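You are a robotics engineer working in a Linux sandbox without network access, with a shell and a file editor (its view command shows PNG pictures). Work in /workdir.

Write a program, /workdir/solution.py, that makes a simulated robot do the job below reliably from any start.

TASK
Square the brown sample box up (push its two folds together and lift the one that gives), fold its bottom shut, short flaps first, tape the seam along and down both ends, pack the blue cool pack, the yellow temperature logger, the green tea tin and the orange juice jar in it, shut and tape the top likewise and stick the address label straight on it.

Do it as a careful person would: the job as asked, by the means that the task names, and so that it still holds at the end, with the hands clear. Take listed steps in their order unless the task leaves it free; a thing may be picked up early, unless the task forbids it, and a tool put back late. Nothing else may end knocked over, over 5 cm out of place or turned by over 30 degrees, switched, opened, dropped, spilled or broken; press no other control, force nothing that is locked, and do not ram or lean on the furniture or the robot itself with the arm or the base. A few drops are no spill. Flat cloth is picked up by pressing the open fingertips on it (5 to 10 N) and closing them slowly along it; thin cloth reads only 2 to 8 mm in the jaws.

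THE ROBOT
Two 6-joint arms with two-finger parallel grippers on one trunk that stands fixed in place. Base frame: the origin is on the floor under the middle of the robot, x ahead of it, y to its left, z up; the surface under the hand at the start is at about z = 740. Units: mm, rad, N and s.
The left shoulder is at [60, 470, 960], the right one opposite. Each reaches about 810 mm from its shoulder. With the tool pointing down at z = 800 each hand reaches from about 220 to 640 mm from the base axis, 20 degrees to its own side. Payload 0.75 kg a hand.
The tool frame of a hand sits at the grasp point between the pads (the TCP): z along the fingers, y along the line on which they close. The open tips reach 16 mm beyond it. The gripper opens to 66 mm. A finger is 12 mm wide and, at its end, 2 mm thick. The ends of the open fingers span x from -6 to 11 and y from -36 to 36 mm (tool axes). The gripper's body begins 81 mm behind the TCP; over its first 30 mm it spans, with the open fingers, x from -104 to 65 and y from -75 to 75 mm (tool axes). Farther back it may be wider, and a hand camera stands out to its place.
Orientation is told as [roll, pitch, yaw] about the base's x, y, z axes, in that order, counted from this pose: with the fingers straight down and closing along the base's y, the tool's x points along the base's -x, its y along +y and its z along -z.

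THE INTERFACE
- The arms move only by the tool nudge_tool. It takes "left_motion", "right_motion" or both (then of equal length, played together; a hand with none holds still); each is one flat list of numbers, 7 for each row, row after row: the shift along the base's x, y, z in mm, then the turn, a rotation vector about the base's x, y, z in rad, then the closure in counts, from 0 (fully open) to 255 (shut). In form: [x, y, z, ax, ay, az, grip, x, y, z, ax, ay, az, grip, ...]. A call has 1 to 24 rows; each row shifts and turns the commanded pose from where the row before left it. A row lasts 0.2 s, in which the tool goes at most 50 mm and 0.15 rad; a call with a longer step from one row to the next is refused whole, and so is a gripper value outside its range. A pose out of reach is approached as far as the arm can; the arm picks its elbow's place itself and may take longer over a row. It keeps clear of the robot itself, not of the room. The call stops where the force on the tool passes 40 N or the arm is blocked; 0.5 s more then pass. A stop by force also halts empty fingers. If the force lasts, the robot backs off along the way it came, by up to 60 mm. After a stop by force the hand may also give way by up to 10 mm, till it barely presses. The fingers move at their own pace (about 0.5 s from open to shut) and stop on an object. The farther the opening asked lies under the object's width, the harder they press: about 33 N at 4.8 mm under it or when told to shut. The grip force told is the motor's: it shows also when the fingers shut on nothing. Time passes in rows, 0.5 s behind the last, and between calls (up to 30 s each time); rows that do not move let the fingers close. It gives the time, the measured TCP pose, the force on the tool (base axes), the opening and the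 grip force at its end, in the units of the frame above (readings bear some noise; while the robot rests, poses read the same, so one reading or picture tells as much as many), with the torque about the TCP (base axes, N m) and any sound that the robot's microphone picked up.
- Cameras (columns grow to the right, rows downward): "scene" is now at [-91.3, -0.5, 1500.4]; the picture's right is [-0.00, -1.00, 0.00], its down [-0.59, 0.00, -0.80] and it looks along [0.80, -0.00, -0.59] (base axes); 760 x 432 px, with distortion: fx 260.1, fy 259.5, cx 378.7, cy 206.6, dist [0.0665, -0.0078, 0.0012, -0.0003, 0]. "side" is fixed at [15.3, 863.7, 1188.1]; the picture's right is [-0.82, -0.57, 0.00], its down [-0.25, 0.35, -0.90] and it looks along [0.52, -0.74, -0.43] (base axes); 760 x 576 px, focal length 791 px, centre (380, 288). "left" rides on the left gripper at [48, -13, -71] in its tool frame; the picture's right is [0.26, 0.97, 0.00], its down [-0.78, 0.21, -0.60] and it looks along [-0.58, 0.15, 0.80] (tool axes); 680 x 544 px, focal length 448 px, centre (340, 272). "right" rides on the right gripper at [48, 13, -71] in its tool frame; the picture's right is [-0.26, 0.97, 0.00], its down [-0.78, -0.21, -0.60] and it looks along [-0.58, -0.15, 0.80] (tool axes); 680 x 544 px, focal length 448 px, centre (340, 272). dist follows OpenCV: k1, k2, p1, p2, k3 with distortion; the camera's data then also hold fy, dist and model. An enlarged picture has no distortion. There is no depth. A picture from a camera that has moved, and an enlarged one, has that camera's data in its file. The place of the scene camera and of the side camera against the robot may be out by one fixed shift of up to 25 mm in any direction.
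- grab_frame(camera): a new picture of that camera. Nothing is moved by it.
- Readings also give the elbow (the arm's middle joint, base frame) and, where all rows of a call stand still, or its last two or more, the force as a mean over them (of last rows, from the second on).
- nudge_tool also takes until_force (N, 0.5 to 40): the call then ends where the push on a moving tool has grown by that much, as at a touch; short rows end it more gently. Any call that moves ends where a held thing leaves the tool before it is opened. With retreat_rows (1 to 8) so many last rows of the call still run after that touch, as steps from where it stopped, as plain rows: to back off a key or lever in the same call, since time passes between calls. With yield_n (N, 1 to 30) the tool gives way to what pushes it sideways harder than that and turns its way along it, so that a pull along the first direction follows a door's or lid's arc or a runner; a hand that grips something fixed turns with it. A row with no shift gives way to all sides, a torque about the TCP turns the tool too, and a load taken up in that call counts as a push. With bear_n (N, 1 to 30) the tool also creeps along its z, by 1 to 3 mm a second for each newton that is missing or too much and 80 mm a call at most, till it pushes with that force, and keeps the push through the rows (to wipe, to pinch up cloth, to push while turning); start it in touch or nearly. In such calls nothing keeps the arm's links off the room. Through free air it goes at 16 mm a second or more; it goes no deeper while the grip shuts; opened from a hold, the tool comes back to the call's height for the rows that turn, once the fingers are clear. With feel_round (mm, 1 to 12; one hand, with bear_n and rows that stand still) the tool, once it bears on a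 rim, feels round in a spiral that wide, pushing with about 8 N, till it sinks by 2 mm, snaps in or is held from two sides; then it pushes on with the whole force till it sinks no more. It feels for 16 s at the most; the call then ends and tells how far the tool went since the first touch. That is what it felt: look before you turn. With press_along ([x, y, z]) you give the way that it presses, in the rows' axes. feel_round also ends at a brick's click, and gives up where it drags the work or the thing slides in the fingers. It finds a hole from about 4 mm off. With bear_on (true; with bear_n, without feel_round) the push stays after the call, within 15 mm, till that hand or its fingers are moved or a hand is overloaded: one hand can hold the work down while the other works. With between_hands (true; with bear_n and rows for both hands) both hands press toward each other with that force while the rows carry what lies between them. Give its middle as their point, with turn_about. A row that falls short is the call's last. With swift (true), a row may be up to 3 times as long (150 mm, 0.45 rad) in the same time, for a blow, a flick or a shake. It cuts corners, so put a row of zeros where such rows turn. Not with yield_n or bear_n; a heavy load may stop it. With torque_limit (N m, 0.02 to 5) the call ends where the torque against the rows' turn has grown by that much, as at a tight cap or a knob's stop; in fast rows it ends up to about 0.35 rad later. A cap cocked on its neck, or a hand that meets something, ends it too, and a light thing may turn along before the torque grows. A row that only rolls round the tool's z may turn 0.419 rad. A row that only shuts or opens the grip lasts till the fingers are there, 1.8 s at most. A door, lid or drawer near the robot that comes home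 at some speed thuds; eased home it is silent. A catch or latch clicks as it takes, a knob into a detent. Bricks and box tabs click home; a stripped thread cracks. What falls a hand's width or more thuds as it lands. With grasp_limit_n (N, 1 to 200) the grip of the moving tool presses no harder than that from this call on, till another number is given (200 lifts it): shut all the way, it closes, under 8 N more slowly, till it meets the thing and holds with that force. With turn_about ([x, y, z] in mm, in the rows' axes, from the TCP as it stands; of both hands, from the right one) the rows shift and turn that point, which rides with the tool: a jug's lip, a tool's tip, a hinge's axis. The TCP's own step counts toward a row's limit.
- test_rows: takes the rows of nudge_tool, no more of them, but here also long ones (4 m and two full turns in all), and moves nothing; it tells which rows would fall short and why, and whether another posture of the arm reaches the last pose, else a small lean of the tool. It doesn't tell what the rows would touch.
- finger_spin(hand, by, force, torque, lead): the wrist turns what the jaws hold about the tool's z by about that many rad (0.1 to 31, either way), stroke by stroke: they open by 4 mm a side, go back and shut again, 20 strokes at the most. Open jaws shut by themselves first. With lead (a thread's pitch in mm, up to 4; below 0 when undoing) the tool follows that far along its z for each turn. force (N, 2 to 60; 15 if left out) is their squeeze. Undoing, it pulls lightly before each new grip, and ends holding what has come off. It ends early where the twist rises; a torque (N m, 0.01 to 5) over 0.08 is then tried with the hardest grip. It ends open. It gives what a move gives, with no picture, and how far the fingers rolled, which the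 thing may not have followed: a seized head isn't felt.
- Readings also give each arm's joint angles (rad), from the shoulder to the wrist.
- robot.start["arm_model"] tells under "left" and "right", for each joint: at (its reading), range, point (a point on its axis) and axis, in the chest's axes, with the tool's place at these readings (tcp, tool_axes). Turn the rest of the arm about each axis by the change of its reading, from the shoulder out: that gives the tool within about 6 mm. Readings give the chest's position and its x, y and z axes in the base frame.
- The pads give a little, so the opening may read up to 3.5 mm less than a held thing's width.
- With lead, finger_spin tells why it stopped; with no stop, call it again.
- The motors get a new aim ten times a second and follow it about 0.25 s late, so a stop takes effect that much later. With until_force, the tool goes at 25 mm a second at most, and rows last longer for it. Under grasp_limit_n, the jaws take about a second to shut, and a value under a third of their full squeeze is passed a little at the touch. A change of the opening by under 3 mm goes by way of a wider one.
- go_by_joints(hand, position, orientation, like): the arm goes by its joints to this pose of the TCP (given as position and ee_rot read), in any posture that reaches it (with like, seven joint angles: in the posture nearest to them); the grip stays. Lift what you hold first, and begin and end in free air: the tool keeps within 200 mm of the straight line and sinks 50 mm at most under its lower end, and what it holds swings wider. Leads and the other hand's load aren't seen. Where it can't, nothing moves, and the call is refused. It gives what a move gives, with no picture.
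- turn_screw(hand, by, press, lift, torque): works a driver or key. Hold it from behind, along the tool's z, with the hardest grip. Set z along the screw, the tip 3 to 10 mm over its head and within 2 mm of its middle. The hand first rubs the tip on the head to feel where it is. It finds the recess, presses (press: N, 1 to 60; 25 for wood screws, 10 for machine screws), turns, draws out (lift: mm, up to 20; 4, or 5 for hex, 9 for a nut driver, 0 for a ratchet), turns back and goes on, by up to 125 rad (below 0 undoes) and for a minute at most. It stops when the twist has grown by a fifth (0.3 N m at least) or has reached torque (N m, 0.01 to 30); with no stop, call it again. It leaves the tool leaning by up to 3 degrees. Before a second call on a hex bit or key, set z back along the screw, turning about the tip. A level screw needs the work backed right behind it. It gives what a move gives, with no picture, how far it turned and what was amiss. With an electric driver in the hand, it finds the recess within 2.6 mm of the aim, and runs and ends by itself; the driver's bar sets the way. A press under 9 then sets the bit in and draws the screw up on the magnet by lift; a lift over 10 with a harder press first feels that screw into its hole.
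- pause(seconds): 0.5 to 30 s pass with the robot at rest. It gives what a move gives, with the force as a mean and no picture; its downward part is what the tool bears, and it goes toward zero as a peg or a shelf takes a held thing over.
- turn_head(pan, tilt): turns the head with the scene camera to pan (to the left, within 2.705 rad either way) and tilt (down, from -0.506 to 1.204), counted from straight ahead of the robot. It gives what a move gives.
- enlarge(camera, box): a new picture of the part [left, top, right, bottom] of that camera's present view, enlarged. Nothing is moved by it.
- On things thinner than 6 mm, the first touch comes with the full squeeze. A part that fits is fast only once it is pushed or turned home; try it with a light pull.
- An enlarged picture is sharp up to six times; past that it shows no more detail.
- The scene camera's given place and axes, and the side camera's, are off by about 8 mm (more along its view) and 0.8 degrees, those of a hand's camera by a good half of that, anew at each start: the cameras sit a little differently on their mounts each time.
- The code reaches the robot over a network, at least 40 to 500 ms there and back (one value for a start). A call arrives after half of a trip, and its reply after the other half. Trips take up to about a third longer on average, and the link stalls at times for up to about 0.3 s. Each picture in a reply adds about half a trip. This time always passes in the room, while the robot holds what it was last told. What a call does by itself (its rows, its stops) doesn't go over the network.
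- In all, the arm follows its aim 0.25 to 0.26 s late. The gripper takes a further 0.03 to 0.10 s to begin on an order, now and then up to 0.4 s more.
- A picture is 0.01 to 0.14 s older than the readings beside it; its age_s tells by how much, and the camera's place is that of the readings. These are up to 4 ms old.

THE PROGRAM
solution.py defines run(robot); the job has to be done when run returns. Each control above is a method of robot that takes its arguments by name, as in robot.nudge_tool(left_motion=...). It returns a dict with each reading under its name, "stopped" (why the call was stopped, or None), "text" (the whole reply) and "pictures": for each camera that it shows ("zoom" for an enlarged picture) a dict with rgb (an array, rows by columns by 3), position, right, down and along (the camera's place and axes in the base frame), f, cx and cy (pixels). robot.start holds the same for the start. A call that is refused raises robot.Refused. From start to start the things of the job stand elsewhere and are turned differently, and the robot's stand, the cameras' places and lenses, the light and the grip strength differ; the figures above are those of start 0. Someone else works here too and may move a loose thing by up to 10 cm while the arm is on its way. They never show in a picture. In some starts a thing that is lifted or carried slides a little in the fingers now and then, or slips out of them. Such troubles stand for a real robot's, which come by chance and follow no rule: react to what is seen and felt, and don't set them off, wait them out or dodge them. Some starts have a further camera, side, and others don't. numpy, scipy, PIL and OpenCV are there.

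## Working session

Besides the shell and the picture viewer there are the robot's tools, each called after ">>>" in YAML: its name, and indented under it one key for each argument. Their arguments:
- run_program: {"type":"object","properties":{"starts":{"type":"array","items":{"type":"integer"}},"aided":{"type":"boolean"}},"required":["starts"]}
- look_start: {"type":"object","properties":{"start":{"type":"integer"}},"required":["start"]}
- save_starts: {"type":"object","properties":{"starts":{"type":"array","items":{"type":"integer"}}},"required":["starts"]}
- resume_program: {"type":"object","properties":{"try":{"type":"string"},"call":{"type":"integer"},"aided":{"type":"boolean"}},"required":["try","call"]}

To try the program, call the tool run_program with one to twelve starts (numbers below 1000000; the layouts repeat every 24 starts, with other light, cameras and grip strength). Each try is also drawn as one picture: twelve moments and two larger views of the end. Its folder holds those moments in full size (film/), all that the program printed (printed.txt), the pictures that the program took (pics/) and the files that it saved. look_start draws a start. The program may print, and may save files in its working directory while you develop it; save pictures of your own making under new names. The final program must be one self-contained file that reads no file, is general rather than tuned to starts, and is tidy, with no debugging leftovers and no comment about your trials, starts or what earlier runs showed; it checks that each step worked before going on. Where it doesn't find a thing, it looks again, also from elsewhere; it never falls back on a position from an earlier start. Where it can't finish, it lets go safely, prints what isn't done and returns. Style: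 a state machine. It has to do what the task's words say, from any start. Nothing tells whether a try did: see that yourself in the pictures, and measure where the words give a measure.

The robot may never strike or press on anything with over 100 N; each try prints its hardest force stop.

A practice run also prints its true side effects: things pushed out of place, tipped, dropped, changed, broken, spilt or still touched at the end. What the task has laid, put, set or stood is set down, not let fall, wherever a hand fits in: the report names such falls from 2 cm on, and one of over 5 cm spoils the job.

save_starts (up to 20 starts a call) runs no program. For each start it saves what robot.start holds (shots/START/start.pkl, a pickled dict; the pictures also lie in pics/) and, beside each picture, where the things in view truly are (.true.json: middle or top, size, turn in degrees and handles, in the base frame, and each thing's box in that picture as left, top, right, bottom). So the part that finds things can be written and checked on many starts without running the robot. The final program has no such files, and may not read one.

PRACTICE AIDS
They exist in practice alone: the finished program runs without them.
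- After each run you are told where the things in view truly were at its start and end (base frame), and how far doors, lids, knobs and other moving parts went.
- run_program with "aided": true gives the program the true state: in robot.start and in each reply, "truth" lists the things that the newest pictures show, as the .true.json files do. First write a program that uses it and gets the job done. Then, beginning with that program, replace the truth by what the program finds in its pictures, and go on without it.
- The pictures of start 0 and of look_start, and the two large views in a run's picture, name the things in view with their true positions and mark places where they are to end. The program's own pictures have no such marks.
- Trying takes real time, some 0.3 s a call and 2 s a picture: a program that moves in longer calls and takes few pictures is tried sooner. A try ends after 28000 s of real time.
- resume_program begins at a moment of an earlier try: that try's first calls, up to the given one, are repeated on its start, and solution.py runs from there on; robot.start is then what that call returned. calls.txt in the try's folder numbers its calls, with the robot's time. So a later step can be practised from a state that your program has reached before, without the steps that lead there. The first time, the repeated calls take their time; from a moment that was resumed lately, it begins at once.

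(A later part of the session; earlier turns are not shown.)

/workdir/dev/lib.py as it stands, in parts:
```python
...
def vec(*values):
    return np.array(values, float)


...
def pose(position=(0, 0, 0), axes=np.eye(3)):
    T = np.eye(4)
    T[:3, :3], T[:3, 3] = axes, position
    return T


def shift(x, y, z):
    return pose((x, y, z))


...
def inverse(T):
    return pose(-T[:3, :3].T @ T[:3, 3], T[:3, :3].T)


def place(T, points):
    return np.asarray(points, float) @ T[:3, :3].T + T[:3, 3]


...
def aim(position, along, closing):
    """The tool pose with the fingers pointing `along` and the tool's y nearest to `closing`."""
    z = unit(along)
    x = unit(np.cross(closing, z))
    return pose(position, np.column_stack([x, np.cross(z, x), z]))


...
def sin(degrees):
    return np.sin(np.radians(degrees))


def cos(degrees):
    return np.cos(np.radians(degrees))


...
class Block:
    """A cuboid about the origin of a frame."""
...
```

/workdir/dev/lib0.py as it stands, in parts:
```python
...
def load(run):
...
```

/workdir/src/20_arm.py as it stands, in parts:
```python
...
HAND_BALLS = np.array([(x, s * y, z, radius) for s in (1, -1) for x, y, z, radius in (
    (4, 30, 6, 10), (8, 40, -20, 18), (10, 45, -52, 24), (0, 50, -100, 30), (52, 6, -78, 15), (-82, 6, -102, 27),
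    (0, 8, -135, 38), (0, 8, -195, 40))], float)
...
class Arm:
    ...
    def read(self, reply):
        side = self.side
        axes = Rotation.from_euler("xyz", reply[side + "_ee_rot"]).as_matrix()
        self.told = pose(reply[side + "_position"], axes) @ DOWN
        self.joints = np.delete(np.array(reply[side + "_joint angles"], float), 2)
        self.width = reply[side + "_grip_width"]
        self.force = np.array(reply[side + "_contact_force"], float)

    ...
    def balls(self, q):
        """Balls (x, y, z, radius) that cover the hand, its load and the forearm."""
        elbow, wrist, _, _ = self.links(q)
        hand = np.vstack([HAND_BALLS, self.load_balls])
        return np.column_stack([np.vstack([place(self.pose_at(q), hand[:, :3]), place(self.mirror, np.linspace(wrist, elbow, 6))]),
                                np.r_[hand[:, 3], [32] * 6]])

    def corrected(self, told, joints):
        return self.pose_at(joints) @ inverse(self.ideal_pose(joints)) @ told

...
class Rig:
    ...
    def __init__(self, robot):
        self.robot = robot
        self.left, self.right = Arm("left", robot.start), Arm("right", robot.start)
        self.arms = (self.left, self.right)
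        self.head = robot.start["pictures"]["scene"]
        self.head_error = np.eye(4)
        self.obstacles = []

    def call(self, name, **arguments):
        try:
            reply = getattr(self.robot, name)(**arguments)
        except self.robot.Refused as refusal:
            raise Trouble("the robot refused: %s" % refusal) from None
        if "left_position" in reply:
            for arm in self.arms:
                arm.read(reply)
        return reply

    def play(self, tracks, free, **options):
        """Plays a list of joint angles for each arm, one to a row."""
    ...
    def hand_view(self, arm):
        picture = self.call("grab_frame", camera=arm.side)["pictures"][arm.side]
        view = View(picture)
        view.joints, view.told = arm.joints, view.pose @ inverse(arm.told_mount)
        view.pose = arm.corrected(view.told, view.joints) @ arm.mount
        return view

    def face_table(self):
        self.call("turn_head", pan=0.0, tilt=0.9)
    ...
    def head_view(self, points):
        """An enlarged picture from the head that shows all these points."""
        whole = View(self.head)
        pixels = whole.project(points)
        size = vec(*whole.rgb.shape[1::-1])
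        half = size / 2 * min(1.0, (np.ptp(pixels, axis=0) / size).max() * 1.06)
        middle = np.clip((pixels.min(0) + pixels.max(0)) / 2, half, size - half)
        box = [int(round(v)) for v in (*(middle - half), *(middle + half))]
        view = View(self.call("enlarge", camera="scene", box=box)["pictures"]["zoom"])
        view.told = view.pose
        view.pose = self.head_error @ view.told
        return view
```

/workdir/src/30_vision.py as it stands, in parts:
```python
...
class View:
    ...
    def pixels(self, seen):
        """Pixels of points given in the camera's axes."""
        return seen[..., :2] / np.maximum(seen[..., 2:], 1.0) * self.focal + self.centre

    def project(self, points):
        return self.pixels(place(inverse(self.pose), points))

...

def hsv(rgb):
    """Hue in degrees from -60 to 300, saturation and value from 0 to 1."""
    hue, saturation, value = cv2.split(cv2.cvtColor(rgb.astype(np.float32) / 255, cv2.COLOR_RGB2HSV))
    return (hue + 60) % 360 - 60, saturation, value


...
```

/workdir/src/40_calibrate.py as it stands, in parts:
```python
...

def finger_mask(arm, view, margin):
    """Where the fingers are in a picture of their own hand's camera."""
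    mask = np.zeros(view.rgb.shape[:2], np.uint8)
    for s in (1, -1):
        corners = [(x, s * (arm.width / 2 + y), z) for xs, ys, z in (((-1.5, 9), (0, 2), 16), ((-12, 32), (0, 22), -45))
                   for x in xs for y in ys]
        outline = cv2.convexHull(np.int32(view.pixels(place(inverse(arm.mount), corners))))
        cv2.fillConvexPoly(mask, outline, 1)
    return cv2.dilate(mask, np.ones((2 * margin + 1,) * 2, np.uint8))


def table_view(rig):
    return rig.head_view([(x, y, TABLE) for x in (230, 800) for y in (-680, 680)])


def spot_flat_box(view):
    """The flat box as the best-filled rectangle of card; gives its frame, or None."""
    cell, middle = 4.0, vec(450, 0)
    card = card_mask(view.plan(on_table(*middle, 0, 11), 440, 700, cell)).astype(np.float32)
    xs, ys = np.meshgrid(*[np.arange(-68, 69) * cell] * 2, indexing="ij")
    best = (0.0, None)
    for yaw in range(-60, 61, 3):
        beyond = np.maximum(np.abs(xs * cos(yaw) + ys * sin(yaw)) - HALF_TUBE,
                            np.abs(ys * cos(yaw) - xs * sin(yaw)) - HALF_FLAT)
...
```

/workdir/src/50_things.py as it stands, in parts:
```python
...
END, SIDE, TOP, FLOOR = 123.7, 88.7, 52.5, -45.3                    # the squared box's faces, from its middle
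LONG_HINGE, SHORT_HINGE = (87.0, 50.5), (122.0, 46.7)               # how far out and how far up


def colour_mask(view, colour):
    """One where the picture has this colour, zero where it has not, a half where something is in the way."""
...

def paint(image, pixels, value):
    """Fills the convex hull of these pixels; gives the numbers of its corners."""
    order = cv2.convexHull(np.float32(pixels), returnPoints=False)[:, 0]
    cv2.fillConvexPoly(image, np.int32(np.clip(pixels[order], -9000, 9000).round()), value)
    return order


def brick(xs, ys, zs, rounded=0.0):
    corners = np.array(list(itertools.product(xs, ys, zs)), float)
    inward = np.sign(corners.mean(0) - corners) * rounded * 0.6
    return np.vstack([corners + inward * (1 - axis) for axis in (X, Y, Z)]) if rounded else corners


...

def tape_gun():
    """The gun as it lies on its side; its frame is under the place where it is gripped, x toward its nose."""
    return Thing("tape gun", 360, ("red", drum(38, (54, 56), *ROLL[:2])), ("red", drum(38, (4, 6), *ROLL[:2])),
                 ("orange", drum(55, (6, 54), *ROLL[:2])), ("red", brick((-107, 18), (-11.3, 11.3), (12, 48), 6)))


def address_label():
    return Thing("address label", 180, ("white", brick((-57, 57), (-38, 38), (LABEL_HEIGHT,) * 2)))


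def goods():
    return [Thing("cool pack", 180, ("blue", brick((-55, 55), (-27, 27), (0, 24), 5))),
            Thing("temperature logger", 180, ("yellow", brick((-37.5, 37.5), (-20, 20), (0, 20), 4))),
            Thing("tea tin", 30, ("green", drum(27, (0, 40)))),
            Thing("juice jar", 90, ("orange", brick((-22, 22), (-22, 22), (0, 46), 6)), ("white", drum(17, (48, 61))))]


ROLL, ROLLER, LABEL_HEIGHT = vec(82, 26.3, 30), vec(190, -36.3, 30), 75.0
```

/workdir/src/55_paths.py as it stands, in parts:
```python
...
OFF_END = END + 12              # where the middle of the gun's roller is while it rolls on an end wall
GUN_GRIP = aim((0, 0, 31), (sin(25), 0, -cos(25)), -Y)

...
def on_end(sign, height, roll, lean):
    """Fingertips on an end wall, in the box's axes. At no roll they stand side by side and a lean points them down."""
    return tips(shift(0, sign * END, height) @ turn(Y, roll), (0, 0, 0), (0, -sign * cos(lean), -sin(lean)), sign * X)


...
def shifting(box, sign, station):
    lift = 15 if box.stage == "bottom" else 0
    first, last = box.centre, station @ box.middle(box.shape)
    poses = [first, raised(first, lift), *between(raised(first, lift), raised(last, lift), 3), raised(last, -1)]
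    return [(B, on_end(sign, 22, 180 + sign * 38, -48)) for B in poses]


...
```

```bash
cd /workdir && python3 - <<'E'
p='/workdir/src/55_paths.py'; s=open(p).read()
s=s.replace("GUN_GRIP = aim((0, 0, 31), (sin(25), 0, -cos(25)), -Y)","GUN_GRIP = aim((1, 0, 31), (sin(33), 0, -cos(33)), -Y)")
s=s.replace("on_end(sign, 22, 180 + sign * 38, -48)","on_end(1, 24, 195, -62) if sign > 0 else on_end(-1, 20, -38, 48)")
open(p,'w').write(s)

p='/workdir/src/20_arm.py'; s=open(p).read()
s=s.replace('''    def corrected(self, told, joints):''','''    def fingers(self):
        """The corners of each finger, in the tool's axes."""
        sections = (((-1.5, 9), (0, 2), 16), ((-12, 32), (0, 22), -45))
        return [[(x, s * (self.width / 2 + y), z) for xs, ys, z in sections for x in xs for y in ys] for s in (1, -1)]

    def corrected(self, told, joints):''')
s=s.replace('''        self.obstacles = []

    def call''','''        self.obstacles = []
        self.heard = []

    def call''')
s=s.replace('''                arm.read(reply)
        return reply
''','''                arm.read(reply)
        self.heard.append(str(reply.get("heard", "")))
        return reply
''')
s=s.replace('''        view.pose = arm.corrected(view.told, view.joints) @ arm.mount
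        return view
''','''        view.pose = arm.corrected(view.told, view.joints) @ arm.mount
        view.hidden = finger_mask(arm, view, 10) > 0
        return view
''')
s=s.replace('''        view.pose = self.head_error @ view.told
        return view''','''        view.pose = self.head_error @ view.told
        view.hidden = robot_mask(self.arms, view) > 0
        return view''')
open(p,'w').write(s)

p='/workdir/src/40_calibrate.py'; s=open(p).read()
a=s.index('def finger_mask'); b=s.index('def table_view'); s=s[:a]+s[b:]
open(p,'w').write(s)

p='/workdir/src/50_things.py'; s=open(p).read()
a=s.index('def paint'); b=s.index('def brick'); paint=s[a:b]; s=s[:a]+s[b:]
s=s.replace("\n\n\nROLL, ROLLER, LABEL_HEIGHT = vec(82, 26.3, 30), vec(190, -36.3, 30), 75.0","")
s=s.replace("# how far out and how far up\n","# how far out and how far up\nROLL, ROLLER = vec(82, 26.3, 30), vec(190, -36.3, 30)               # in the tape gun's frame\nLABEL_HEIGHT = 75.0\n")
a=s.index('def address_label'); b=s.index('def goods')
s=s[:a]+s[b:]
s=s.replace('def tape_gun():','''class Label(Thing):
    """The label on its feeder; its -x end overhangs."""

    def __init__(self):
        super().__init__("address label", 180, ("white", brick((-57, 57), (-38, 38), (LABEL_HEIGHT,) * 2)))

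    def blocks(self):
        return [Block(self.frame @ shift(26, 0, LABEL_HEIGHT / 2), (57, 62, LABEL_HEIGHT / 2))]


def tape_gun():''')
open(p,'w').write(s)

p='/workdir/src/30_vision.py'; s=open(p).read()
s=s.replace('def hsv(rgb):',paint+'''def finger_mask(arm, view, margin):
    """Where the fingers are in a picture of their own hand's camera."""
    mask = np.zeros(view.rgb.shape[:2], np.uint8)
    for corners in arm.fingers():
        paint(mask, view.pixels(place(inverse(arm.mount), corners)), 1)
    return cv2.dilate(mask, np.ones((2 * margin + 1,) * 2, np.uint8))


def robot_mask(arms, view):
    """Where the robot itself is in a picture from its head."""
    mask = np.zeros(view.rgb.shape[:2], np.uint8)
    paint(mask, view.project([(x, y, 840) for x in (0, 192) for y in (-700, 700)]), 1)
    for arm in arms:
        for corners in arm.fingers():
            paint(mask, view.project(place(arm.now, corners)), 1)
        for *centre, radius in np.delete(arm.balls(arm.joints), len(HAND_BALLS) + np.arange(len(arm.load_balls)), axis=0):
            rim = centre + (radius + 5) * view.pose[:3, :2] @ np.array([(cos(a), sin(a)) for a in range(0, 360, 30)]).T.reshape(2, -1).T[..., None][..., 0].T if False else [
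                centre + (radius + 5) * view.pose[:3, :2] @ (cos(a), sin(a)) for a in range(0, 360, 30)]
            paint(mask, view.project(rim), 1)
    return cv2.dilate(mask, np.ones((5, 5), np.uint8))


def hsv(rgb):''')
a=s.index("            rim = centre + (radius"); b=s.index("            paint(mask, view.project(rim)")
s=s[:a]+"            rim = [centre + (radius + 5) * view.pose[:3, :2] @ (cos(a), sin(a)) for a in range(0, 360, 30)]\n"+s[b:]
open(p,'w').write(s)
E
grep -n "heard" runs/029_start3/printed.txt | head -5; python3 -c "
import pickle
L=pickle.load(open('runs/029_start3/log.pkl','rb'))
print([x[3]['heard'] for x in L if 'heard' in x[3]]); print(L[3][3].keys())"; cat runs/028_start3/printed.txt runs/029_start3/printed.txt | cut -c1-170
```

```text
5:  ! 191 ['heard: snap, rip']
6:  ! 192 ['heard: rip']
13:  ! 200 ['heard: rip']
16:  ! 202 ['heard: rip']
22:  ! 207 ['heard: snap']
['snap, rip', 'rip', 'rip', 'rip', 'snap']
dict_keys(['stopped', 'text', 'time_s', 'left_position', 'left_ee_rot', 'left_contact_force', 'left_wrist_torque', 'left_grip_width', 'left_finger_force', 'left_joint angles', 'left_elbow', 'right_position', 'right_ee_rot', 'right_contact_force', 'right_wrist_torque', 'right_grip_width', 'right_finger_force', 'right_joint angles', 'right_elbow', "right joints allow a turn about the tool's z of", 'chest position', 'chest axes', 'head pan, tilt', 'truth'])
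170 (95, 8) roller [-122.9   -3.6  -63.2] e 97 w 22.3
  ! 171 ['heard: rip']
171 up roller [-118.7   -2.8  -42.3] e 98 w 22.7
  ! 172 ['heard: rip']
172 edge roller [-118.2   -3.5   -5. ] e 98 w 22.7
174 over roller [-111.3   -1.7   16. ] e 95 w 21.9
  ! 176 ['heard: rip']
176 on top roller [-96.4  -2.3  12.6] e 97 w 21.9
  ! 178 ['heard: rip, rip']
178 -20 roller [-7.9 -1.2 12.8] e 77 w 21.9
  ! 184 ['heard: rip, rip, rip, rip']
184 112 roller [119.9   1.6   3.2] e 46 w 22.6
MARK end call 185 t 351.4
186 beyond roller [167.6   2.1  -1.5] e 39 w 22.0
188 below roller [155.6   4.7 -39.2] e 35 w 22.0
190 wall roller [137.    2.6 -44.3] e 33 w 22.0
191 down roller [136.    4.4 -91.1] e 34 w 22.0
  ! 193 ['heard: snap']
MARK down call 193 t 363.5
194 42 roller [138.8   3.5 -91. ] e 42 w 22.0
195 50 roller [148.4   2.1 -85.6] e 51 w 22.0
196 58 roller [157.3   1.2 -78.2] e 59 w 22.0
197 off roller [166.2   2.3 -85.7] e 58 w 22.0
198 off roller [182.   -1.2 -67.9] e 61 w 22.0
200 up roller [185.7   2.1  69.1] e 61 w 22.0
  truth  bbf=90 btf=-0 bw=92 fbf=90 lbf=90 lw=88 rbf=90 rw=88 | box [348, -82, 876] yaw -31 tilt 90 | gun [499, -77, 1171] yaw -44 tilt 89
real 101 cpu 2
186 beyond roller [156.7   1.4  -4.9] e 37 w 21.7 [-7.3  8.  -4.7]
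187 below roller [145.7   2.6 -27. ] e 33 w 21.7 [ 0.  -1.9 -2.5]
189 5 roller [136.2   1.8 -30.5] e 31 w 21.7 [ 5.3 -1.7 -0.2]
    true [136.6   3.  -34.6]
  ! 191 ['heard: snap, rip']
  ! 192 ['heard: rip']
192 7 roller [134.3   2.  -42.7] e 31 w 21.7 [ 6.  -1.  -0.7]
    true [135.8   2.7 -48.4]
195 9 roller [131.3   1.1 -53.8] e 30 w 21.8 [ 6.5 -0.9 -0.9]
    true [136.    1.3 -63.4]
198 11 roller [125.9  -0.  -64.7] e 29 w 22.9 [ 6.8 -1.1 -1.2]
    true [137.5   2.9 -80.7]
  ! 200 ['heard: rip']
200 back up roller [124.3  -1.1 -19. ] e 29 w 23.0 [ 4.1  1.  -9.4]
    true [136.5   2.6 -36.5]
  ! 202 ['heard: rip']
202 down roller [121.9   0.4 -68.1] e 29 w 23.0 [ 7.1 -1.9 -0.8]
    true [136.4   4.9 -87.4]
204 150 roller [154.4   2.  -63.1] e 31 w 23.1 [-7.4  7.3 -3.6]
205 170 roller [176.3  -2.1 -49.9] e 43 w 23.1 [ 1.   0.9 -8.9]
206 190 roller [196.7  -3.1 -26.2] e 55 w 23.1 [ 3.2 -3.1 -6.6]
  ! 207 ['heard: snap']
207 210 roller [216.4  -1.3  -5.5] e 67 w 22.5 [ 5.7 -7.6 -4.6]
208 up roller [204.8   1.8  86.4] e 71 w 22.0 [ -3.7   6.6 -10.2]
  truth  bbf=90 btf=-0 bw=92 fbf=90 lbf=90 lw=88 rbf=90 rw=88 | box [348, -81, 876] yaw -31 tilt 90 | gun [499, -76, 1199] yaw -39 tilt 89
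[ 5.1 -3.9  0.3 -0.5 -0.4 -2.7]
  truth done bbf=90 btf=0 bw=92 fbf=90 lbf=90 ltf=-0 lw=88 rbf=90 rw=88 | box [350, -79, 876] yaw -30 tilt 90
MARK taped call 223 t 418.8
real 86 cpu 2
```

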